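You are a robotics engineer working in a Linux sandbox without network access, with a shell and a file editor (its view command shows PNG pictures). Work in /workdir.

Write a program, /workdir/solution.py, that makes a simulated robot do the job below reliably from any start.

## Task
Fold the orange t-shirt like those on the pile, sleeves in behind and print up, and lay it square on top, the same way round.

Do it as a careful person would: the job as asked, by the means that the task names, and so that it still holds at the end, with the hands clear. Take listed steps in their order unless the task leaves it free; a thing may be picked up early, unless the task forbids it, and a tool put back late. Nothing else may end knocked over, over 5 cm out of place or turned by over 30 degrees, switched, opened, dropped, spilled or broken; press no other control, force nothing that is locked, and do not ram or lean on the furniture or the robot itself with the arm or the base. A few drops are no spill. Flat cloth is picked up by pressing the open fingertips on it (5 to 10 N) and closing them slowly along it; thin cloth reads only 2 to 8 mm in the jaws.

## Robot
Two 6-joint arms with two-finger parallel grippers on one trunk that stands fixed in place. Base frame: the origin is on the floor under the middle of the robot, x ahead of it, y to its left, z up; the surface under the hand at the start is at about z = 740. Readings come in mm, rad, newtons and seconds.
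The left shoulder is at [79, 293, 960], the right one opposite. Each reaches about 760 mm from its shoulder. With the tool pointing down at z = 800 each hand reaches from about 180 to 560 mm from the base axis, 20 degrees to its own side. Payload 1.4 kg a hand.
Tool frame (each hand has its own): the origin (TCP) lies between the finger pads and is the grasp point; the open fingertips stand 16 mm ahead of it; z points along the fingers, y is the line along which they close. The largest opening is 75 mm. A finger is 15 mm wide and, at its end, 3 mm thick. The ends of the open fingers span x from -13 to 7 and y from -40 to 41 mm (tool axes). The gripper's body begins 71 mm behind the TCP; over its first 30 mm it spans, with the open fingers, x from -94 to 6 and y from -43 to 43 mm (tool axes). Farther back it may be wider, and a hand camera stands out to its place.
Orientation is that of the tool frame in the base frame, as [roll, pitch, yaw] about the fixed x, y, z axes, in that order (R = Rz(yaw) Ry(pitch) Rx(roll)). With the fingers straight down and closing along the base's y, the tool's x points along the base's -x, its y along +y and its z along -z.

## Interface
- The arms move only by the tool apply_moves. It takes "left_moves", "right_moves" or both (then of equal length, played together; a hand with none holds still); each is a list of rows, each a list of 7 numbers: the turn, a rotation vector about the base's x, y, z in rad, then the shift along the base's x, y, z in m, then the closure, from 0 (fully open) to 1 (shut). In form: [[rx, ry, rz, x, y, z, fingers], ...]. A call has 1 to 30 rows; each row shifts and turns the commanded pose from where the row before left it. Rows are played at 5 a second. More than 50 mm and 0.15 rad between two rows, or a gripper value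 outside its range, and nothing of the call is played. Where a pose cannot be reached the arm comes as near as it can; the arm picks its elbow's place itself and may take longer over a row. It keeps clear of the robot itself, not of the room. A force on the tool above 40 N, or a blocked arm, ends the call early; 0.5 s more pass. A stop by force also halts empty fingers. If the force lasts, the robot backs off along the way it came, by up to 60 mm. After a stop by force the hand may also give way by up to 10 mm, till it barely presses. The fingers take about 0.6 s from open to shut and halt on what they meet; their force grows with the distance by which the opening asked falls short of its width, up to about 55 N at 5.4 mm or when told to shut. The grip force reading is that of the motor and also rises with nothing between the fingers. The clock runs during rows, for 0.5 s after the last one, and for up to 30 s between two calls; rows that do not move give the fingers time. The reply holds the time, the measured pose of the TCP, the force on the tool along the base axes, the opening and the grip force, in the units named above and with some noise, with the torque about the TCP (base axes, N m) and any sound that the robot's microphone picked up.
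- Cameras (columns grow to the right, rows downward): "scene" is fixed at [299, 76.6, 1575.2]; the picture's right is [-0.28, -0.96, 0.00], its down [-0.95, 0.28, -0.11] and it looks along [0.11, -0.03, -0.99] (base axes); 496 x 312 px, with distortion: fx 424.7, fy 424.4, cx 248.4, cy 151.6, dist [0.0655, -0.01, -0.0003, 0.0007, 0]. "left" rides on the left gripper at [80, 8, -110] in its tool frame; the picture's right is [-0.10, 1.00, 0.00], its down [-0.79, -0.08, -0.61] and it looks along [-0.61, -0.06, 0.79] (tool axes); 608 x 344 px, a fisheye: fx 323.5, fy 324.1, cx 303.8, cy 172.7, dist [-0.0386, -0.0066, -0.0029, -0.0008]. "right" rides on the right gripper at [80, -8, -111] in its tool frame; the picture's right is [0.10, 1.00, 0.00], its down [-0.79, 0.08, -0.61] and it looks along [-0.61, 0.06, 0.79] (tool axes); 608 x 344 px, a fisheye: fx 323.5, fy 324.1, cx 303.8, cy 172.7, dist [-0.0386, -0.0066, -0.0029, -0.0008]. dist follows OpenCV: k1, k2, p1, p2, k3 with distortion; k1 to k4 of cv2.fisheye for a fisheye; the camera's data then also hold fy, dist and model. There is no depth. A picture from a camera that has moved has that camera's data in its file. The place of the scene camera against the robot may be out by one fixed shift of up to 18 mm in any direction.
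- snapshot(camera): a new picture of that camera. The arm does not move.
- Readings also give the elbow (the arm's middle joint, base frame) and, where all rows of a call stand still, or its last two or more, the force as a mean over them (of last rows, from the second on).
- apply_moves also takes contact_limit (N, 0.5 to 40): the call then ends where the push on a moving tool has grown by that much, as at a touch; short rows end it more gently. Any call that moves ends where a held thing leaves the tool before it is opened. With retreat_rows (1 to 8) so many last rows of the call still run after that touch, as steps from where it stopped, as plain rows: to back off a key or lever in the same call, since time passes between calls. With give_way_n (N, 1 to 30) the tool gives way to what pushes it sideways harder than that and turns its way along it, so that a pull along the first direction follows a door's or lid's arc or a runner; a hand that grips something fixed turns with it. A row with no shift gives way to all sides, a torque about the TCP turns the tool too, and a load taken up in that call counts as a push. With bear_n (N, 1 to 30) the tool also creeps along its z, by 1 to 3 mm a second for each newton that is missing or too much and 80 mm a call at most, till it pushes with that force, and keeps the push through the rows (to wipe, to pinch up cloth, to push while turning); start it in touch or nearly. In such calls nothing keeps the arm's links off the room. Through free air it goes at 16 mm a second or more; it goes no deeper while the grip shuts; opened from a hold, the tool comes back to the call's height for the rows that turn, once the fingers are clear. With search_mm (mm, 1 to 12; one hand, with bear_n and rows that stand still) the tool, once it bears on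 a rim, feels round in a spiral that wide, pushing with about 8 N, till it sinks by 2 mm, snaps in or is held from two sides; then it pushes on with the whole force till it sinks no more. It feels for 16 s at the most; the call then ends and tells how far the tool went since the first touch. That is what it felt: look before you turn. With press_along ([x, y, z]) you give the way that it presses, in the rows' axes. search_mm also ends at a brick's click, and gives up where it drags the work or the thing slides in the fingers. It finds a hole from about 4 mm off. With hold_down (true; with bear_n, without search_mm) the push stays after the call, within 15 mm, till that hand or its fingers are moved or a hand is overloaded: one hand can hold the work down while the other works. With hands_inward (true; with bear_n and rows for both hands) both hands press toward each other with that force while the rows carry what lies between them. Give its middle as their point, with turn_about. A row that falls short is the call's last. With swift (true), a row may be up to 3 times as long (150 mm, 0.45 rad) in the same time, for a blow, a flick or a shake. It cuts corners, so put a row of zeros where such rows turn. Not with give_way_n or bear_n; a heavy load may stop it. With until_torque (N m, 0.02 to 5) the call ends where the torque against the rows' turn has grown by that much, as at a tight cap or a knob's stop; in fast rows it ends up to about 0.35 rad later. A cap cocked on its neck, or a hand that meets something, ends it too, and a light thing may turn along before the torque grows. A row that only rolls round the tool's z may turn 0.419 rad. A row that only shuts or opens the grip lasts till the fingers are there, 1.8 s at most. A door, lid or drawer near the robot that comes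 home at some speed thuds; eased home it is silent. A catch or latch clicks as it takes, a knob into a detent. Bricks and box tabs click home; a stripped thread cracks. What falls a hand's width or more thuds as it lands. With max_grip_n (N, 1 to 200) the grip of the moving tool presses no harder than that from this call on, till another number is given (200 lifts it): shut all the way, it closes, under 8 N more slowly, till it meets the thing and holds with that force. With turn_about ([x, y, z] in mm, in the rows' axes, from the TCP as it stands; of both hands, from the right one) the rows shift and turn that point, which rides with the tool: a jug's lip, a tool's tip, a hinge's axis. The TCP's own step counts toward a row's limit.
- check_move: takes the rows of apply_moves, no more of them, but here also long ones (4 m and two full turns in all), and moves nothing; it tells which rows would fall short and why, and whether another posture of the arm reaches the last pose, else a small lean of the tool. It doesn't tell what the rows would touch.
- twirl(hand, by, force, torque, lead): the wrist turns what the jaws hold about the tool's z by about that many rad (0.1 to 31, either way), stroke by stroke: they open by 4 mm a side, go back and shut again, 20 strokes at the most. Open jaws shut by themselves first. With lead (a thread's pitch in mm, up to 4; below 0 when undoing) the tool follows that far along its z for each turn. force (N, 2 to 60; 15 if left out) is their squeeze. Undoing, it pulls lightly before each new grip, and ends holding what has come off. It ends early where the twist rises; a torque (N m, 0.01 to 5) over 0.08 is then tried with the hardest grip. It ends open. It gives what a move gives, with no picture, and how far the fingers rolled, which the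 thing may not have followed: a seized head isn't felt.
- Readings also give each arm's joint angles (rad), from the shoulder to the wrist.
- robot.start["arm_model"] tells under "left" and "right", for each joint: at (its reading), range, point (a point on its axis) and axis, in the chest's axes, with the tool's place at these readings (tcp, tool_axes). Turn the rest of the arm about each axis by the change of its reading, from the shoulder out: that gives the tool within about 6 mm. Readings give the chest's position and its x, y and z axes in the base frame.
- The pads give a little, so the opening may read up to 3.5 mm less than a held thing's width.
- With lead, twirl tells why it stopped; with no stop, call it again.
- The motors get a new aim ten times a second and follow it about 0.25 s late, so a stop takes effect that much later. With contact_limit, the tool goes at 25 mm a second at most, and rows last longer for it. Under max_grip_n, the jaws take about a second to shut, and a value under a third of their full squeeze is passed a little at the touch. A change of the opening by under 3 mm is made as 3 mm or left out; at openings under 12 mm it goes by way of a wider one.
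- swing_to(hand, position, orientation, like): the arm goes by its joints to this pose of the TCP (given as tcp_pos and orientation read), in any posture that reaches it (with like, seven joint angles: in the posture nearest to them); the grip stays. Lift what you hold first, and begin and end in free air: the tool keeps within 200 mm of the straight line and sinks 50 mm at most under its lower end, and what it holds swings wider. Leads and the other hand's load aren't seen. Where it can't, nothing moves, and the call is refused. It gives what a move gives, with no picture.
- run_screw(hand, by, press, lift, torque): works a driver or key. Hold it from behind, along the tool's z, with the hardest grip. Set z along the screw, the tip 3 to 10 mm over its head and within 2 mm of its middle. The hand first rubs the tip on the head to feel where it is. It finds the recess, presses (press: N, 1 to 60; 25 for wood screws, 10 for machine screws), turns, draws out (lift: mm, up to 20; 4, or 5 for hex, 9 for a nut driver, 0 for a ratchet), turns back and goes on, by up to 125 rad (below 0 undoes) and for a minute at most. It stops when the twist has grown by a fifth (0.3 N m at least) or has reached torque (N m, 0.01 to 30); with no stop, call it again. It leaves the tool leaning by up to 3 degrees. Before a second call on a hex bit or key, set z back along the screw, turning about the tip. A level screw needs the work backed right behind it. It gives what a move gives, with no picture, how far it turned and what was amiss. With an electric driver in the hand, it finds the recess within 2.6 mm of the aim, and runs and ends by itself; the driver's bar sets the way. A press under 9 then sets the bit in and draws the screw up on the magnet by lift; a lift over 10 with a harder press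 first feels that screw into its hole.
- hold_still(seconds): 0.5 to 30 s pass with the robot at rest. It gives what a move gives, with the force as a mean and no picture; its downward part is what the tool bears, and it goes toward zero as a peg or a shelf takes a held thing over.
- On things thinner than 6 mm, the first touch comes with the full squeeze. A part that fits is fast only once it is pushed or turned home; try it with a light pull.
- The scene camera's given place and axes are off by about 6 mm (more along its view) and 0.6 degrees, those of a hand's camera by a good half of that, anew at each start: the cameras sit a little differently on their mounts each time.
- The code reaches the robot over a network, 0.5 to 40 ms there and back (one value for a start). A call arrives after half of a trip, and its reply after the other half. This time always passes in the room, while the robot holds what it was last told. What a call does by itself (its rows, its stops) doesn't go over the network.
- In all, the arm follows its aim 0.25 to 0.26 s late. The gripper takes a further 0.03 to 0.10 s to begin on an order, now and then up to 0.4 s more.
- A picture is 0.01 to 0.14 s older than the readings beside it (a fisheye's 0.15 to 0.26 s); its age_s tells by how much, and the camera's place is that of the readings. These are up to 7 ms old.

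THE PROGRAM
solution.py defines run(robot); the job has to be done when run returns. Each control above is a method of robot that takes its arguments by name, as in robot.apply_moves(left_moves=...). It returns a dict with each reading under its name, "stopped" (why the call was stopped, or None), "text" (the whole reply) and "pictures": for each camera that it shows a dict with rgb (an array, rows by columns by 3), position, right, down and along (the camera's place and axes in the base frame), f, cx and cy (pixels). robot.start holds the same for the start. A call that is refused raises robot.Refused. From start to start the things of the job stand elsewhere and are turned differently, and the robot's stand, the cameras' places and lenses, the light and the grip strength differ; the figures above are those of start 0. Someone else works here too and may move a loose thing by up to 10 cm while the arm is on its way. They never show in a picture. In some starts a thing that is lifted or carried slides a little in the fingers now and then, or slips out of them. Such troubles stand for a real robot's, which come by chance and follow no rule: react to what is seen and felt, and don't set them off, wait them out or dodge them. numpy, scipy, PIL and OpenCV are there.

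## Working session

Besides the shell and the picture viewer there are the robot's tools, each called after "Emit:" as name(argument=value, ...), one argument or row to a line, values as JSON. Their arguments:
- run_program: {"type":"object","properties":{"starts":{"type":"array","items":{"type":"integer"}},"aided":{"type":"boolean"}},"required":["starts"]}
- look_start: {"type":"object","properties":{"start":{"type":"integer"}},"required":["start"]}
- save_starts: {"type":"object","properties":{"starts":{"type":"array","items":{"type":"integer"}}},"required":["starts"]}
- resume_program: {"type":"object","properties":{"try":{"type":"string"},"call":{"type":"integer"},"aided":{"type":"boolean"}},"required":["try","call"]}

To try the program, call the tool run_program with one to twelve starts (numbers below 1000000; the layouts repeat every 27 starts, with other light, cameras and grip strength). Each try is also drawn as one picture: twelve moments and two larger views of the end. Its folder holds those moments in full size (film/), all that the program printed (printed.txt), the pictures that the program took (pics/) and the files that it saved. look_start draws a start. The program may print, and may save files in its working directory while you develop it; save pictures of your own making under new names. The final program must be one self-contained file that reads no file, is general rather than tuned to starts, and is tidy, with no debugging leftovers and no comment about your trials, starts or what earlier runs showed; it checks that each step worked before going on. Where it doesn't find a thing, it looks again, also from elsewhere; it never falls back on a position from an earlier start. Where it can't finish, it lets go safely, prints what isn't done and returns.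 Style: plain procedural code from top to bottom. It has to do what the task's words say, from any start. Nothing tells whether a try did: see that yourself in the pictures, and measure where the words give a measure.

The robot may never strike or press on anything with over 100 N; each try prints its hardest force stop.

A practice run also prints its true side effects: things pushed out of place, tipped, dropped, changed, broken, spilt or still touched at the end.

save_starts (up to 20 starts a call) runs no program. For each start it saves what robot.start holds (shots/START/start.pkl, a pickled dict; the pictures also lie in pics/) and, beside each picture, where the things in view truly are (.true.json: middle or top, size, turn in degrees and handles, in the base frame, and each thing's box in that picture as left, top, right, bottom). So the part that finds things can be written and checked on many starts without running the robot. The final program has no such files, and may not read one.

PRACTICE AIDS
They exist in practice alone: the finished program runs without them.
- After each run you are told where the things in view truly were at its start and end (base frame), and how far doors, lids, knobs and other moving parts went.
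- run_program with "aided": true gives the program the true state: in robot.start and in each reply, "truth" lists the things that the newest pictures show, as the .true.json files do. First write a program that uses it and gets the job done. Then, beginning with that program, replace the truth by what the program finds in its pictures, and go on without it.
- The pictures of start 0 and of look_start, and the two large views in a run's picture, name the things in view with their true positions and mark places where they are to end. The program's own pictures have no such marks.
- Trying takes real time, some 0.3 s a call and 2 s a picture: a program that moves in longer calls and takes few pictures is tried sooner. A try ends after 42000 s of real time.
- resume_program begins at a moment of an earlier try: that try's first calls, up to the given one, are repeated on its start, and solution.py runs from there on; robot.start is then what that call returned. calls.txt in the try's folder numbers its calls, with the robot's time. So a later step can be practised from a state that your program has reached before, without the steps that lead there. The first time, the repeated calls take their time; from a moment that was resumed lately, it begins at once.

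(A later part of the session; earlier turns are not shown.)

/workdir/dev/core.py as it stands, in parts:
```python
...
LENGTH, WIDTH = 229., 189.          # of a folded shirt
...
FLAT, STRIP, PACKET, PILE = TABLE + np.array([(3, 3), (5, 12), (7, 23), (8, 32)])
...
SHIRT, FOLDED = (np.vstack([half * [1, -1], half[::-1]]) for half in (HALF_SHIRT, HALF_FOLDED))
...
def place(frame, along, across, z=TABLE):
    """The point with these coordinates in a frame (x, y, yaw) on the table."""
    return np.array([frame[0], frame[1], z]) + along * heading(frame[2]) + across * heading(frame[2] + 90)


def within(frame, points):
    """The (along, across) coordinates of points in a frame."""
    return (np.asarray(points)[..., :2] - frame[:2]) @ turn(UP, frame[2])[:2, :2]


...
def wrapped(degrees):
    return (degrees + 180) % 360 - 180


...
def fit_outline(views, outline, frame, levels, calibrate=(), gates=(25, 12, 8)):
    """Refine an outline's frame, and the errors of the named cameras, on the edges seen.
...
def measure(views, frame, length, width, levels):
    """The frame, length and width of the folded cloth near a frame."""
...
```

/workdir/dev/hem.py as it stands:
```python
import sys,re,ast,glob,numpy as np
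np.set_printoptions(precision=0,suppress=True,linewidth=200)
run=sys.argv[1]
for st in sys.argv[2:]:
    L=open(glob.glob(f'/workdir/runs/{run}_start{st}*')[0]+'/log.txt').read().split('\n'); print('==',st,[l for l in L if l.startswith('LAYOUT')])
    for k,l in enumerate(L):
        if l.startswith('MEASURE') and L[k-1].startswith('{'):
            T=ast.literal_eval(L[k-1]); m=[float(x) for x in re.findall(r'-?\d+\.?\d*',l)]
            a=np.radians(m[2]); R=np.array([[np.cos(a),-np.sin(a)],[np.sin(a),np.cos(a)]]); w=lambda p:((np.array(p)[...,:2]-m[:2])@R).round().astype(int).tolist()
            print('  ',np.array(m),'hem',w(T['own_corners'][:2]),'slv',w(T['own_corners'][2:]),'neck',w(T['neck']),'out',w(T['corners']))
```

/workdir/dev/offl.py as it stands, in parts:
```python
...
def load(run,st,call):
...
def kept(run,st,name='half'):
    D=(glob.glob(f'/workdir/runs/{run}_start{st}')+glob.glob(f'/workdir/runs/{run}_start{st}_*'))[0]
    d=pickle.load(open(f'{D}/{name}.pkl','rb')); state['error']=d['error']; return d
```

```bash
cd /workdir/dev; cat offl.py | head -40; cat fake.py | head -70; sed -n '/STEP laying/,/STEP putting/p' /workdir/runs/039_start310/log.txt | grep -A4 -B2 '!!' | cut -c1-200; python3 hem.py 039 297 298 300 301 303 304 305 306 307 308 309 310 | awk '/==/{if(p)print p; printf "%s ",$2} {p=$0} END{print p}'
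```

```text
import glob,json,numpy as np,cv2,sys,pickle
for f in ('devhead.py','core.py','grasp.py'): exec(open('/workdir/dev/'+f).read())
def log(*a): print(*a)
def load(run,st,call):
    D=(glob.glob(f'/workdir/runs/{run}_start{st}')+glob.glob(f'/workdir/runs/{run}_start{st}_*'))[0]
    calls=[int(l.split()[0]) for l in open(D+'/calls.txt') if 'snapshot' in l]; pics=[p for p in sorted(glob.glob(D+'/pics/*.png')) if '/000_' not in p]
    calls=calls[len(calls)-len(pics):]; f=pics[calls.index(call) if call>0 else call]
    v=json.load(open(f[:-4]+'.json')); v['rgb']=cv2.imread(f)[...,::-1].copy(); v['camera']=cam=f[:-4].split('_')[-1]; state['tints']={cam:[]}; v['rgb']=balanced(cam,v['rgb']); v['axes']=np.array([v['right'],v['down'],v['along']]).T; v['position']=np.array(v['position'])
    px,o=cloth_edges(v['rgb']); v['edge'],v['next']=rays(v,px),rays(v,px+o[:,::-1]*[-1,1])
    if cam in SIDE:
        s=SIDE[cam]; M=np.array([[-.1*s,1,0],[-.79,-.08*s,-.61],[-.61,-.06*s,.79]]).T; U,_,V=np.linalg.svd(v['axes']@M.T); R=U@V
        v['posture']=joints(cam,v['position']-R@[80,8*s,-110]+R@TIP,R)
    return v
def kept(run,st,name='half'):
    D=(glob.glob(f'/workdir/runs/{run}_start{st}')+glob.glob(f'/workdir/runs/{run}_start{st}_*'))[0]
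    d=pickle.load(open(f'{D}/{name}.pkl','rb')); state['error']=d['error']; return d
# dry run with a kinematic stand-in robot: catches code errors, prints poses
import sys,pickle,importlib.util,os,numpy as np
os.makedirs('/workdir/tmp/dry',exist_ok=True); os.chdir('/workdir/tmp/dry')
sp=importlib.util.spec_from_file_location('S','/workdir/solution.py'); S=importlib.util.module_from_spec(sp); sp.loader.exec_module(S)
from scipy.spatial.transform import Rotation as Rot
class Fake:
    def __init__(s,st):
        s.start=pickle.load(open(f'/workdir/shots/{st}/start.pkl','rb')); s.r={k:v for k,v in s.start.items() if k!='pictures'}; s.r['text']=''; s.r['stopped']=None; s.rows=0
    def apply_moves(s,**kw):
        for h in ('left','right'):
            for row in kw.get(h+'_moves',[]):
                assert np.linalg.norm(row[:3])<=.15 and np.linalg.norm(row[3:6])<=.05,row
                s.r[h+'_tcp_pos']=np.array(s.r[h+'_tcp_pos'])+1000*np.array(row[3:6])
                s.r[h+'_orientation']=(Rot.from_rotvec(row[:3])*Rot.from_euler('xyz',s.r[h+'_orientation'])).as_euler('xyz')
                s.r[h+'_opening']=max(3,round(75*(1-row[6])))
                tip,ax=S.read_pose(h) if S.state['reading'] is s.r else (None,None)
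                if tip is not None:
                    P,A=S.joints(h,tip,ax); q6=np.degrees(np.arccos(np.clip(-ax[:,0]@A[4],-1,1))); span=np.linalg.norm(P[3]-P[1])
                    if q6>116 or span>503 or tip[0]<200: S.log('   ?? limit',h,tip.round(),'q6',round(q6),'span',round(span))
            if 'bear_n' in kw and h+'_moves' in kw: s.r[h+'_tcp_pos'][2]+=745-S.read_pose(h)[0][2]
        s.r['clock']+=.2*max(len(v) for k,v in kw.items() if k.endswith('moves'))+.5
        return s.r
    def hold_still(s,**kw): return s.r
    def snapshot(s,camera):
        p=dict(s.start['pictures'][camera]); p['rgb']=np.zeros_like(p['rgb']); return {'pictures':{camera:p}}
   creep right 60 2 [-6.3, -4.3, 5.0]
 c177 clasp t=213/1938 |l [541 301 753] e=[-6 -5 -5] re=1 tilt=61 op=20.0 |r [550 164 754] e=[-4  3 -2] re=0 tilt=63 op=22.6
   !! stopped in row 2 (right hand): the force on the tool passed its limit at 40 N (the readings are from after the stop); the commanded pose is now the measured one
 c178 clasp t=219/2180 |l [541 300 754] e=[0 0 0] re=0 tilt=61 op=4.3 |r [550 164 753] e=[-1  0 -1] re=0 tilt=63 op=6.8
   held left [ 49. -19.] 4.3
   held right [51. 33.] 6.8
pinch left [156. -86.] 146 6 182
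297    [ 702.  284. -160.  223.  189.] hem [[185, -45], [173, 73]] slv [[116, -30], [133, 35]] neck [218, -5] out [[208, -96], [209, 94], [-4, 94], [3, -93]]
298    [ 723.  259. -172.  234.  195.] hem [[179, -69], [175, 63]] slv [[140, -45], [112, 5]] neck [226, 1] out [[214, -97], [220, 91], [1, 94], [5, -102]]
300    [ 719.  273. -168.  230.  200.] hem [[183, -66], [178, 64]] slv [[129, -42], [137, 34]] neck [223, -8] out [[217, -99], [211, 91], [2, 83], [5, -104]]
301    [ 726.  261. -171.  229.  190.] hem [[186, -63], [182, 68]] slv [[138, -43], [143, 21]] neck [229, -2] out [[222, -94], [218, 95], [3, 92], [9, -97]]
303    [712. 251. 193. 224. 185.] hem [[193, -65], [190, 51]] slv [[155, -56], [148, 4]] neck [231, -9] out [[226, -102], [223, 81], [11, 81], [15, -106]]
304    [ 716.  267. -169.  230.  184.] hem [[185, -55], [163, 67]] slv [[142, -49], [136, 20]] neck [228, -3] out [[220, -93], [220, 86], [5, 89], [7, -98]]
305    [ 722.  256. -175.  228.  189.] hem [[186, -46], [165, 67]] slv [[136, -38], [138, 26]] neck [225, 6] out [[214, -93], [218, 98], [4, 96], [15, -91]]
306    [714. 240. 191. 216. 195.] hem [[176, -79], [187, 47]] slv [[132, -46], [117, 20]] neck [207, -10] out [[191, -110], [202, 89], [-3, 92], [-7, -95]]
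307    [717. 236. 190. 219. 200.] hem [[172, -84], [174, 59]] slv [[135, -44], [123, 20]] neck [210, -11] out [[196, -111], [204, 90], [-5, 91], [-10, -93]]
308    [ 714.  248. -175.  217.  198.] hem [[196, -60], [175, 63]] slv [[114, -40], [132, 19]] neck [214, -7] out [[200, -104], [204, 90], [-6, 89], [3, -100]]
309    [ 719.  263. -172.  228.  189.] hem [[183, -60], [173, 63]] slv [[130, -34], [139, 35]] neck [223, 0] out [[214, -92], [212, 98], [0, 96], [3, -93]]
310    [706. 235. 187. 212. 196.] hem [[176, -74], [182, 53]] slv [[119, -48], [106, 29]] neck [199, -9] out [[185, -107], [189, 91], [-8, 90], [-8, -95]]
```

```bash
cd /workdir/dev; cat > t_sp.py <<'E'
exec(open('offl.py').read()); import re,ast
np.set_printoptions(precision=0,suppress=True)
def log(*a): pass
for run,sts in ('039',(297,298,300,301,303,304,305,306,307,308,309,310)),('038',(270,271,273,274,276,277,278,279,280,281,282,283)):
  for st in sts:
    d=kept(run,st,'turned'); v=load(run,st,d['n']); X=open(f'/workdir/runs/{run}_start{st}/log.txt').read().split('STEP laying')[1]
    P=ast.literal_eval(re.search(r'\nTOP (.*)',X)[1]); T=ast.literal_eval(re.search(r'\n(\{.*)',X)[1])
    tp=np.r_[place(np.r_[P['centre'][:2],P['yaw']+90],-114.5,0)[:2],P['yaw']+90]
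    ps,share=fit_outline([v],FOLDED,d['pile'],PILE)
    f,L,W=measure([v],d['frame'],LENGTH,WIDTH,PACKET); c=within(f,np.array(T['corners'])); c=c[np.argsort(c[:,0])]
    e=lambda p:np.r_[within(tp,place(p,114.5,0))-[114.5,0],wrapped(p[2]-tp[2])]
    print(st,v['camera'],'pile hand',e(d['pile']),'scene',e(ps),round(share,2),'| packet true fold',c[:2,0].mean().round(),'across',c[:,1].mean().round(),'neck',within(f,T['neck']),round(L),round(W))
E
python3 t_sp.py
```

```text
297 scene pile hand [-10.   0.   1.] scene [-8.  1.  1.] 1.0 | packet true fold -2.0 across -2.0 neck [216.  -7.] 226 185
298 scene pile hand [-11.   1.   2.] scene [-9. -1.  1.] 0.99 | packet true fold -4.0 across -0.0 neck [219.   3.] 231 195
300 scene pile hand [-8.  1.  1.] scene [-9.  2.  1.] 1.0 | packet true fold -1.0 across -4.0 neck [218.  -5.] 230 189
301 scene pile hand [-7.  5.  1.] scene [-3.  2.  1.] 0.99 | packet true fold 3.0 across -1.0 neck [226.  -2.] 231 185
303 scene pile hand [5. 2. 1.] scene [7. 0. 1.] 0.99 | packet true fold 18.0 across -10.0 neck [236.  -9.] 230 186
304 scene pile hand [-3. -4.  0.] scene [-4. -4.  0.] 0.99 | packet true fold 1.0 across -5.0 neck [223.  -4.] 228 178
305 scene pile hand [-4.  2.  1.] scene [-5. -0.  1.] 0.99 | packet true fold 6.0 across 2.0 neck [221.   3.] 228 190
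306 scene pile hand [-10.   1.   2.] scene [-5. -2.  1.] 0.98 | packet true fold 10.0 across -1.0 neck [221.  -2.] 232 193
307 scene pile hand [-4. -0.  1.] scene [-5.  0.  1.] 0.99 | packet true fold -8.0 across 0.0 neck [210.  -2.] 220 198
308 scene pile hand [-5. -3.  1.] scene [-3.  1.  0.] 0.99 | packet true fold -3.0 across -0.0 neck [212.  -3.] 220 189
309 scene pile hand [-9. -0.  1.] scene [-4.  2.  1.] 0.99 | packet true fold -1.0 across 1.0 neck [221.  -3.] 230 188
310 scene pile hand [-17.  -1.   1.] scene [-14.  -3.   0.] 0.99 | packet true fold 4.0 across -11.0 neck [211.  -7.] 226 191
270 scene pile hand [-6.  1.  1.] scene [-8.  0.  0.] 1.0 | packet true fold -6.0 across 7.0 neck [211.  12.] 221 222
271 scene pile hand [-7. -2.  2.] scene [-6. -3.  1.] 1.0 | packet true fold 10.0 across 1.0 neck [217.  -5.] 230 187
273 scene pile hand [-2. -3.  1.] scene [-3. -4.  1.] 0.99 | packet true fold 3.0 across -2.0 neck [219.  -5.] 223 186
274 scene pile hand [-10.  -3.   1.] scene [-7. -8.  0.] 0.95 | packet true fold -4.0 across 1.0 neck [205.   7.] 216 199
276 scene pile hand [ 0. -0.  0.] scene [ 5.  0. -0.] 1.0 | packet true fold 18.0 across -9.0 neck [236.  -5.] 229 193
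277 scene pile hand [-4. -5.  1.] scene [-2. -7. -0.] 1.0 | packet true fold -0.0 across -6.0 neck [220. -10.] 226 186
278 scene pile hand [-11.  -2.   1.] scene [-10.  -5.   0.] 0.99 | packet true fold 7.0 across -1.0 neck [218.   6.] 231 188
279 scene pile hand [5. 5. 1.] scene [3. 1. 0.] 0.98 | packet true fold 4.0 across 0.0 neck [219.   4.] 219 191
280 scene pile hand [-6. -0.  1.] scene [-5.  2.  1.] 0.99 | packet true fold -3.0 across 2.0 neck [216.   2.] 225 194
281 scene pile hand [-3. -1.  1.] scene [ 3. -9.  0.] 0.6 | packet true fold -2.0 across 2.0 neck [201.   7.] 212 187
282 scene pile hand [-4. -1.  1.] scene [-4.  1.  0.] 0.99 | packet true fold -1.0 across -2.0 neck [217.  -5.] 225 188
283 scene pile hand [-5.  6.  2.] scene [-1.  4.  1.] 0.98 | packet true fold -6.0 across 5.0 neck [199.   5.] 203 193
```

```bash
cd /workdir/dev; wc -l *.py *.sh; cat core.py
```

```text
     6 aft.py
     6 big.py
    13 cal1.py
    56 cal2.py
    21 cal3.py
    31 cal4.py
    21 cal5.py
    38 cal6.py
    28 cam.py
    12 cl.py
    17 clz.py
   487 core.py
    15 crop.py
    12 ctraj.py
    28 devhead.py
    18 devtail.py
     9 dry.py
     8 dry8.py
    11 dry9.py
    10 dryr.py
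    19 e1.py
    14 e10.py
    24 e11.py
     8 e12.py
    62 e13.py
    54 e14.py
    36 e15.py
     8 e16.py
     7 e17.py
    21 e2.py
    27 e3.py
    56 e4.py
    29 e5.py
    42 e6.py
   121 e7.py
   175 e8.py
   156 e9.py
     9 ends.py
    25 fake.py
    29 fit1.py
    11 fitL.py
    48 fitbody.py
    18 fitbody2.py
     9 gr.py
   225 grasp.py
    36 grasp_old.py
    12 half.py
    10 hem.py
    22 ik.py
    22 kin.py
    13 lay.py
    16 layq.py
    59 lib0.py
    94 lib1.py
   321 main.py
   280 main_norun.py
    13 mont.py
     6 obs.py
    16 offl.py
    38 pile.py
     7 piles.py
    14 rhead.py
    12 seq.py
    18 sheet.py
     8 sq.py
     8 stack.py
    15 steps.py
     8 strips.py
    21 t_fl.py
    16 t_lean.py
     7 t_len.py
    11 t_pile.py
     9 t_sc.py
    12 t_sp.py
    22 t_survey.py
    12 t_wb.py
     9 t_x.py
    11 tab.py
    10 tedge.py
    17 tips.py
    11 tr.py
    45 vis.py
    18 zoom.py
     1 lg.sh
     1 mk.sh
     1 mkr.sh
     1 res.sh
  3363 total
import cv2
import numpy as np
from scipy import ndimage
from scipy.interpolate import BPoly
from scipy.optimize import least_squares
from scipy.spatial.transform import Rotation

SIDE = {'left': 1, 'right': -1}
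HAND = {1: 'left', -1: 'right'}
UP = np.array([0., 0., 1.])
TIP = np.array([-3., 0., 16.])      # middle of the fingertips in the tool frame
TABLE = 740.
PILE_TOP = TABLE + 42
LENGTH, WIDTH = 229., 189.          # of a folded shirt
FLOWER = 83.                        # from a folded shirt's fold edge to the middle of its flower
SIDE_FOLD = 99.                     # from the shirt's middle to the line about which a side is turned in
HEM_FOLD = 363.                     # how far along the shirt its hem is carried
TOLERANCE = 25.
TABLE_TINT = np.array([-.24, 0, .16])   # logarithm of the table's red, green and blue over its green

# Heights of the foot and of the top of the cloth's edge.
FLAT, STRIP, PACKET, PILE = TABLE + np.array([(3, 3), (5, 12), (7, 23), (8, 32)])

# Outlines of an open and of a folded shirt, as (along toward the collar, across from the middle).
HALF_SHIRT = np.array([(0, 167), (257, 167), (247, 205), (341, 257), (397, 167), (439, 72), (453, 55), (439, 22)], float)
HALF_FOLDED = np.array([(3, 45), (14, 82), (50, 88), (207, 91), (224, 48), (214, 14)], float)
SHIRT, FOLDED = (np.vstack([half * [1, -1], half[::-1]]) for half in (HALF_SHIRT, HALF_FOLDED))

# Expected size of the errors: camera shift and turn, then for an arm its six joint offsets and its shift.
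SPREAD = {'scene': np.array([12, 12, 15, .6, .6, .6]),
          'left': np.array([2, 2, 2, .5, .4, .4, .6, .5, .8, 3, 2, 3, 20, 6, 6])}
SPREAD['right'] = SPREAD['left']

state = {}


class Trouble(Exception):
    """A step cannot be finished."""


# ---------------------------------------------------------------- geometry

def turn(axis, degrees):
    return cv2.Rodrigues(np.radians(degrees) * np.asarray(axis, float))[0]


def heading(degrees):
    return np.array([np.cos(np.radians(degrees)), np.sin(np.radians(degrees)), 0.])


def bearing(vector):
    return np.degrees(np.arctan2(vector[1], vector[0]))


def lean(axes, tilt, toward):
    """Tilt a tool so that its fingers point toward the given bearing."""
    return turn(heading(toward - 90), tilt) @ axes


def tool(yaw=0., tilt=0., toward=0.):
    """Tool axes with the fingers down and the camera on the side opposite to yaw."""
    return lean(turn(UP, yaw) @ np.diag([-1., 1., -1.]), tilt, toward)


def place(frame, along, across, z=TABLE):
    """The point with these coordinates in a frame (x, y, yaw) on the table."""
    return np.array([frame[0], frame[1], z]) + along * heading(frame[2]) + across * heading(frame[2] + 90)


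def within(frame, points):
    """The (along, across) coordinates of points in a frame."""
    return (np.asarray(points)[..., :2] - frame[:2]) @ turn(UP, frame[2])[:2, :2]


def box(length, width):
    return np.array([(0, -.5), (1, -.5), (1, .5), (0, .5)]) * [length, width]


def wrapped(degrees):
    return (degrees + 180) % 360 - 180


# ---------------------------------------------------------------- the arms

def arm_base(hand):
    return np.array([60., 300. * SIDE[hand], 960.])


def joints(hand, tip, axes):
    """A point on each joint's axis, and the axes, for a tool pose as the motors read it."""
    wrist = tip - axes @ (TIP + [44, 0, 166.3])
    base = arm_base(hand)
    out = heading(bearing(wrist - base))
    across = np.cross(UP, out)
    link = axes[:, 2] - across * (axes[:, 2] @ across)
    link /= np.linalg.norm(link)
    shoulder, forearm_end = base + 20 * out, wrist - 74 * link
    span = np.linalg.norm(forearm_end - shoulder)
    line = (forearm_end - shoulder) / span
    part = (264 ** 2 - 252.2 ** 2 + span ** 2) / (2 * span)
    elbow = shoulder + part * line + np.sqrt(max(264 ** 2 - part ** 2, 0)) * np.cross(line, across)
    return (np.array([base, shoulder, elbow, forearm_end, wrist, wrist]),
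            np.array([UP, across, across, across, np.cross(link, across), axes[:, 2]]))


def arm_error(posture, error):
    """The turn and shift that take what the motors read to where it truly is."""
    rotation, shift = np.eye(3), error[12:15]
    for point, axis, offset in zip(*posture, error[6:12]):
        step = turn(axis, offset)
        rotation, shift = rotation @ step, shift + rotation @ (point - step @ point)
    return rotation, shift


def read_pose(hand):
    axes = Rotation.from_euler('xyz', state['reading'][hand + '_orientation']).as_matrix()
    return np.array(state['reading'][hand + '_tcp_pos']) + axes @ TIP, axes


def pose(hand):
    """Where the fingertips truly are."""
    tip, axes = read_pose(hand)
    rotation, shift = arm_error(joints(hand, tip, axes), state['error'][hand])
    return rotation @ tip + shift, rotation @ axes


def as_read(hand, tip, axes):
    """What the motors must read for the fingertips to be truly at this pose."""
    read = tip, axes
    for _ in range(2):
        rotation, shift = arm_error(joints(hand, *read), state['error'][hand])
        read = rotation.T @ (tip - shift), rotation.T @ axes
    return read


def in_reach(hand, tip, axes):
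    points, directions = joints(hand, *as_read(hand, tip, axes))
    forearm, link = np.diff(points[2:5], axis=0)
    wrist_bend = np.degrees(np.arctan2(np.cross(link, forearm) @ directions[1], forearm @ link))
    return np.linalg.norm(points[3] - points[1]) < 494 and -98 < wrist_bend < 70


def wrist_roll(hand, tip, axes):
    return bearing(-joints(hand, *as_read(hand, tip, axes))[1][4] @ axes)


def within_roll(hand, tip, axes, limit=111):
    """The tool's axes, rolled back as far as the range of the wrist's last joint demands."""
    for _ in range(3):
        roll = wrist_roll(hand, tip, axes)
        axes = axes @ turn(UP, roll - np.clip(roll, -limit, limit))
    return axes


def turn_between(hand, start, end):
    """The rotation vector from one pose to another, the way round that the wrist's last joint can follow."""
    spin = Rotation.from_matrix(end[1] @ start[1].T).as_rotvec()
    if abs(wrist_roll(hand, (start[0] + end[0]) / 2, cv2.Rodrigues(spin / 2)[0] @ start[1])) > 135:
        return spin * (1 - 2 * np.pi / np.linalg.norm(spin))
    return spin


def reaching(hand, tip, axes, toward=None):
    """The pose with the tool leaned just far enough to be in reach: first toward a bearing, then along the arm."""
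    outward = bearing(tip - arm_base(hand))
    for tilt in range(80):
        first = 0 if toward is None else min(tilt, 32)
        leaned = within_roll(hand, tip, lean(lean(axes, first, toward or 0), tilt - first, outward))
        if in_reach(hand, tip, leaned):
            return tip, leaned
    return tip, lean(axes, 60, outward)


def free_yaw(hand, tip, yaw, limit=103):
    """The nearest yaw that the wrist's last joint allows at a place."""
    arm = bearing(tip - arm_base(hand))
    return arm + np.clip(yaw - arm, -limit, limit)


def move(ways, step=40., rows=1, **options):
    """Take each hand through its list of (tip, axes, opening); None keeps a value."""
    at = {hand: (*pose(hand), state['opening'][hand]) for hand in ways}
    paths = {hand: [(*read_pose(hand), None)] for hand in ways}
    for goals in zip(*ways.values()):
        ends = {hand: tuple(old if new is None else new for old, new in zip(at[hand], goal))
                for hand, goal in zip(ways, goals)}
        turns = {hand: turn_between(hand, at[hand], ends[hand]) for hand in ways}
        count = int(np.ceil(max([rows] + [np.linalg.norm(ends[hand][0] - at[hand][0]) / step for hand in ways]
                                + [np.linalg.norm(t) / .125 for t in turns.values()])))
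        for hand, (tip, axes, opening) in at.items():
            for k in np.arange(1, count + 1) / count:
                read = as_read(hand, tip + k * (ends[hand][0] - tip), cv2.Rodrigues(k * turns[hand])[0] @ axes)
                paths[hand].append((*read, opening + k * (ends[hand][2] - opening)))
        at = ends
    moves = {hand: [np.r_[Rotation.from_matrix(b[1] @ a[1].T).as_rotvec(),
                          (b[0] - b[1] @ TIP - a[0] + a[1] @ TIP) / 1000, np.clip(1 - b[2] / 75, 0, 1)].tolist()
                    for a, b in zip(path, path[1:])] for hand, path in paths.items()}
    for first in range(0, max(map(len, moves.values())), 30):
        part = {hand: rows_of[first:first + 30] for hand, rows_of in moves.items()}
        state['reading'] = state['robot'].apply_moves(**{hand + '_moves': r for hand, r in part.items()}, **options)
        trace(at, part)  #DEV
        for hand, rows_of in part.items():
            state['opening'][hand] = 75 * (1 - rows_of[-1][6])
        if state['reading']['stopped'] and 'bear_n' not in options:
            raise Trouble(f"a move was stopped ({state['reading']['stopped']})")


def go(goals, **options):
    move({hand: [goal] for hand, goal in goals.items()}, **options)


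def rest():
    state['reading'] = state['robot'].hold_still(seconds=.5)
    state['n'] += 1  #DEV


def park(hands=tuple(SIDE)):
    """Lift the hands and take them to their own sides, out of the scene camera's view."""
    ways = {}
    for hand in hands:
        tip, axes = pose(hand)
        above = np.array([max(tip[0], 280), tip[1], max(tip[2], 870)])
        ways[hand] = [(*reaching(hand, above, axes), None),
                      (np.array([280., 440. * SIDE[hand], 930.]), tool(20 * SIDE[hand]), 75)]
    move(ways, step=44)


def let_go():
    """Open the fingers where they are and take the hands away."""
    for _ in range(3):
        try:
            go({hand: (None, None, max(state['opening'][hand], 30)) for hand in SIDE}, rows=3)
            return park()
        except Trouble as trouble:
            print('While letting go:', trouble)


# ---------------------------------------------------------------- seeing

def balanced(camera, rgb):
    """The picture without its camera's colour cast, judged by the table, which is the bluest thing in view."""
    pixels = cv2.blur(rgb, (5, 5))[::4, ::4].reshape(-1, 3) + 4.
    brightness = pixels.sum(1)
    tints = np.log(pixels / pixels[:, 1:2])[brightness >= min(150, np.median(brightness))]
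    blueness = tints[:, 2] - tints[:, 0]
    state['tints'][camera].append(np.median(tints[blueness >= np.percentile(blueness, 85)], 0))
    return np.clip(rgb * np.exp(TABLE_TINT - np.median(state['tints'][camera], 0)), 0, 255).astype(np.uint8)


def colours(rgb):
    """The smoothed picture and its masks of orange cloth and of blue table."""
    image = cv2.GaussianBlur(rgb.astype(np.float32), (0, 0), .7) + 4
    red, green, blue = image.transpose(2, 0, 1)
    return image, (red > 1.3 * green) & (red > 1.6 * blue) & (red > 45), (blue > 1.2 * red) & (blue > 30)


def cloth_edges(rgb):
    """Pixels where cloth meets table, to a fraction of a pixel, and the directions out of the cloth."""
    image, cloth, table = colours(rgb)
    cloth = cv2.morphologyEx(cloth.astype(np.uint8), cv2.MORPH_OPEN, np.ones((3, 3), np.uint8))
    contours = cv2.findContours(cloth, cv2.RETR_EXTERNAL, cv2.CHAIN_APPROX_NONE)[0]
    pixels = np.vstack([c[::3, 0] for c in contours if len(c) > 40] + [np.zeros((0, 2), int)])
    slope = np.gradient(cv2.GaussianBlur(cloth.astype(np.float32), (0, 0), 2))
    outward = -np.stack(slope[::-1], -1)[pixels[:, 1], pixels[:, 0]]
    outward /= np.linalg.norm(outward, axis=1, keepdims=True) + 1e-9
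    steps = np.arange(-4, 5.1, .5)
    probes = (pixels[:, None] + steps[:, None] * outward[:, None]).transpose(2, 0, 1)[::-1]
    on_cloth, on_table, redness = (ndimage.map_coordinates(layer.astype(np.float32), probes, order=1)
                                   for layer in (cloth, table, image[..., 0] - image[..., 2]))
    clean = (on_cloth[:, :3].min(1) > .5) & (on_table[:, -3:].min(1) > .5)
    inside, outside = redness[:, :3].mean(1, keepdims=True), redness[:, -3:].mean(1, keepdims=True)
    depth = np.clip((redness - outside) / np.maximum(inside - outside, 1), 0, 1).sum(1, keepdims=True)
    return (pixels + (steps[0] - .25 + depth / 2) * outward)[clean], outward[clean]


def rays(picture, pixels):
    """The directions of pixels in the camera's own axes."""
    if not len(pixels):
        return np.zeros((0, 3))
    matrix = np.array([[picture['f'], 0, picture['cx']], [0, picture['fy'], picture['cy']], [0, 0, 1.]])
    undistort = cv2.fisheye.undistortPoints if picture['model'] == 'fisheye' else cv2.undistortPoints
    flat = undistort(np.asarray(pixels, float).reshape(-1, 1, 2), matrix, np.array(picture['dist'], float))
    return np.c_[flat[:, 0], np.ones(len(flat))]


def look(camera):
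    """Take a picture and note its cloth edges and the arm's posture."""
    reply = state['robot'].snapshot(camera=camera)
    state['n'] += 1; state['truth'] = reply.get('truth')  #DEV
    view = dict(reply['pictures'][camera], camera=camera)
    view['rgb'] = balanced(camera, view['rgb'])
    view['axes'] = np.array([view['right'], view['down'], view['along']]).T
    pixels, outward = cloth_edges(view['rgb'])
    view['edge'], view['next'] = rays(view, pixels), rays(view, pixels + outward[:, ::-1] * [-1, 1])
    if camera in SIDE:
        view['posture'] = joints(camera, *read_pose(camera))
    return view


def camera_pose(view, errors=None):
    error = (errors or state['error'])[view['camera']]
    position, axes = view['position'] + view['axes'] @ error[:3], view['axes'] @ turn(error[3:6], 1)
    if view['camera'] in SIDE:
        rotation, shift = arm_error(view['posture'], error)
        position, axes = rotation @ position + shift, rotation @ axes
    return position, axes


def on_level(camera, directions, z):
    """Where a camera's rays meet the level plane at height z."""
    position, axes = camera
    directions = directions @ axes.T
    return position[:2] + directions[:, :2] * (z - position[2]) / np.minimum(directions[:, 2:], -.05)


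def edge_heights(view, levels):
    """The height of each edge point: an edge that faces the camera shows its foot, any other its top."""
    camera = camera_pose(view)
    points, beside = (on_level(camera, view[name], levels[0]) for name in ('edge', 'next'))
    tangent, sight = beside - points, points - camera[0][:2]
    return np.where(tangent[:, :1] * sight[:, 1:] > tangent[:, 1:] * sight[:, :1], levels[1], levels[0])


def edge_points(view, frame, levels):
    """A view's cloth edges and their outward normals in a frame, and how far each point can be trusted."""
    camera, z = camera_pose(view), edge_heights(view, levels)
    points, beside = (within(frame, on_level(camera, view[name], z)) for name in ('edge', 'next'))
    normals = (beside - points)[:, ::-1] * [-1, 1] / (np.linalg.norm(beside - points, axis=1, keepdims=True) + 1e-9)
    distance = np.hypot(np.linalg.norm(points - within(frame, camera[0]), axis=1), camera[0][2] - z[:, 0])
    trust = np.full(len(points), .7) if view['camera'] == 'scene' else (distance < 520) * 250 / np.maximum(distance, 200)
    return points, normals, trust


def seen_edges(views, frame, levels):
    """The trusted edge points of several views in a frame, and their normals."""
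    points, normals, trust = map(np.concatenate, zip(*(edge_points(view, frame, levels) for view in views)))
    return points[trust > 0], normals[trust > 0]


def edge_offset(views, point, outward, levels, window=30):
    """How far beyond a point, along the bearing outward, the cloth's edge is seen; None where there is none."""
    points, normals = seen_edges(views, np.r_[point[:2], outward], levels)
    near = (abs(points[:, 0]) < 35) & (abs(points[:, 1]) < window) & (normals[:, 0] > .75)
    if near.sum() < 4:
        return None
    points, normals = points[near], normals[near]
    return np.median(points[:, 0] + points[:, 1] * np.median(normals[:, 1] / normals[:, 0]))


def top_view(view, corner, shape, cell, z):
    """The picture redrawn as seen from straight above: rows along x, columns along y, black where unseen."""
    position, axes = camera_pose(view)
    grid = np.stack([*(np.indices(shape) * cell + np.reshape(corner, (2, 1, 1))), np.full(shape, z)], -1)
    local = ((grid - position) @ axes).reshape(-1, 1, 3)
    ahead = local[..., 2] > .45 * np.linalg.norm(local, axis=2)
    matrix = np.array([[view['f'], 0, view['cx']], [0, view['fy'], view['cy']], [0, 0, 1.]])
    project = cv2.fisheye.projectPoints if view['model'] == 'fisheye' else cv2.projectPoints
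    pixels = project(local, np.zeros(3), np.zeros(3), matrix, np.array(view['dist'], float))[0]
    pixels = np.where(ahead[..., None], pixels, -9).reshape(*shape, 2).astype(np.float32)
    return cv2.remap(view['rgb'], pixels, None, cv2.INTER_LINEAR)


def match_outline(views, outline, guess, levels, reach=140, spin=40):
    """The frame near a guess in which an outline covers most cloth and least table."""
    middle, cell = (outline.min(0) + outline.max(0)) / 2, 5.
    radius = int(np.linalg.norm(outline - middle, axis=1).max() / cell) + 7
    size = radius + int(reach / cell)
    corner = place(guess, *middle)[:2] - size * cell
    votes = np.zeros((2 * size + 1,) * 2, np.float32)
    for view in views:
        _, cloth, table = colours(top_view(view, corner, votes.shape, cell, np.mean(levels)))
        votes += cloth.astype(np.float32) - table
    best_score, best = 0, None
    for yaw in guess[2] + np.arange(-spin, spin + 1, 4):
        polygon = np.round((outline - middle) @ turn(UP, -yaw)[:2, :2] / cell + radius).astype(np.int32)
        mask = cv2.fillPoly(np.zeros((2 * radius + 1,) * 2, np.uint8), [polygon[:, ::-1]], 1)
        rim = cv2.dilate(mask, np.ones((11, 11), np.uint8)) - mask
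        scores = cv2.matchTemplate(np.sign(votes), mask.astype(np.float32) - rim, cv2.TM_CCORR)
        _, score, _, (column, row) = cv2.minMaxLoc(scores)
        if score > max(best_score, .3 * mask.sum()):
            best_score, best = score, np.r_[corner + (np.array([row, column]) + radius) * cell, yaw]
    if best is None:
        raise Trouble('the shirt was not found')
    return np.r_[place(best, *-middle)[:2], best[2]]


def nearest_sides(points, normals, outline):
    """For each edge point the nearest side of an outline that faces its way: distance, a point on it, its normal."""
    sides = np.roll(outline, -1, 0) - outline
    facing = np.c_[sides[:, 1], -sides[:, 0]] / np.linalg.norm(sides, axis=1, keepdims=True)
    offsets = points[:, None] - outline
    share = np.clip((offsets * sides).sum(2) / (sides * sides).sum(1), 0, 1)
    gaps = np.linalg.norm(offsets - share[..., None] * sides, axis=2) + 1000 * (normals @ facing.T < .8)
    nearest = gaps.argmin(1)
    return gaps.min(1), outline[nearest], facing[nearest]


def fit_outline(views, outline, frame, levels, calibrate=(), gates=(25, 12, 8)):
    """Refine an outline's frame, and the errors of the named cameras, on the edges seen.

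    Also gives the share of the edge points near the outline that lie on it."""
    cuts = np.cumsum([3] + [len(SPREAD[name]) for name in calibrate])
    for gate in np.repeat(gates, 2):
        pairs, all_gaps = [], []
        for view in views:
            points, normals, trust = edge_points(view, frame, levels)
            gaps, anchors, facing = nearest_sides(points, normals, outline)
            weight = trust * (gaps < gate) / np.hypot(1, 4 * gaps / gate)
            pairs.append((view, edge_heights(view, levels), anchors, facing, weight))
            all_gaps.append(gaps[trust > 0])

        def misfit(x):
            errors = dict(state['error'], **dict(zip(calibrate, np.split(x, cuts)[1:])))
            terms = [5 * errors[name] / SPREAD[name] for name in calibrate] + [.02 * (x[:3] - frame)]
            for view, z, anchors, facing, weight in pairs:
                points = within(x[:3], on_level(camera_pose(view, errors), view['edge'], z))
                terms.append(weight * ((points - anchors) * facing).sum(1))
            return np.concatenate(terms)

        x = least_squares(misfit, np.concatenate([frame] + [state['error'][name] for name in calibrate]), max_nfev=4).x
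        frame = x[:3]
        state['error'].update(zip(calibrate, np.split(x, cuts)[1:]))
    gaps = np.concatenate(all_gaps)
    return frame, (gaps < 6).sum() / max((gaps < 40).sum(), 40)


def measure(views, frame, length, width, levels):
    """The frame, length and width of the folded cloth near a frame."""
    frame = match_outline(views, box(length, width), frame, levels)
    for gates in ((50, 35), (25,)):
        frame = fit_outline(views, box(length, width), frame, levels, gates=gates)[0]
        middles = (length, 0), (length / 2, width / 2), (0, 0), (length / 2, -width / 2)
        far, left, near, right = (edge_offset(views, place(frame, *middle), frame[2] + 90 * k, levels, 70) or 0
                                  for k, middle in enumerate(middles))
        frame = np.r_[place(frame, -near, (left - right) / 2)[:2], frame[2]]
        length, width = length + far + near, width + left + right
    log('MEASURE', frame, round(length), round(width))  #DEV
    return frame, length, width


def find_print(view, near, reach=150):
    """The frame of the folded shirt that lies print up near a point, from its flower and lettering; or None."""
    corner, cell = near[:2] - 400, 2.5
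    image, cloth, table = colours(top_view(view, corner, (320, 320), cell, near[2]))
    if not cloth.any():
        return None
    light = ~cloth & ~table & (image[..., 1] > 1.25 * np.median(image[cloth][:, 1]))
    holes, count = ndimage.label(ndimage.binary_fill_holes(cloth) & ~cloth)
    flowers = [corner + cell * np.argwhere(holes == k).mean(0) for k in range(1, count + 1)
               if 2500 < light[holes == k].sum() * cell ** 2 < 9000]
    distances = [np.linalg.norm(flower - near[:2]) for flower in flowers]
    if min(distances, default=np.inf) > reach:
        return None
    flower = flowers[np.argmin(distances)]
    letters = corner + cell * np.argwhere(light & ndimage.binary_dilation(cloth, iterations=3)) - flower
    letters = letters[abs(np.linalg.norm(letters, axis=1) - 82) < 24]
    yaw = bearing(-letters.mean(0)) if len(letters) > 30 else 0.
    return np.r_[flower - FLOWER * heading(yaw)[:2], yaw]


def look_at(hand, target, yaw, distance=400.):
    """Look down at a point with a hand's camera, from as near the given yaw as the arm allows."""
    toward = bearing(target - arm_base(hand))
    for swerve, tilt in ((swerve, tilt) for swerve in range(0, 130, 12) for tilt in range(0, 55, 3)):
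        axes = lean(tool(free_yaw(hand, target, yaw + SIDE[hand] * swerve)), tilt, toward)
        tip = target + axes @ (np.array([-83, 0, 126.]) - distance * np.array([-.51, 0, .86]))
        if in_reach(hand, tip, axes) and tip[0] > 240:
            break
    go({hand: (tip, axes, 75)}, step=44)
    rest()
    return look(hand)


def look_over(frame, along):
    """Views of a place on the shirt, by the nearer hand's camera and, with the hand away, by the scene camera."""
    target = place(frame, along, 0)
    hand = 'left' if target[1] > -40 else 'right'
    view = look_at(hand, target, frame[2] - 90 * SIDE[hand])
    park([hand])
    return [view, look('scene')]


def check_unmoved(before):
    """Make sure that the cloth lies where an earlier picture of the scene camera shows it."""
    (_, cloth, table), (_, cloth_now, table_now) = colours(before['rgb']), colours(look('scene')['rgb'])
    if min(ndimage.binary_erosion(change).sum() for change in (cloth & table_now, table & cloth_now)) > 40:
        raise Trouble('the cloth has been moved')
```

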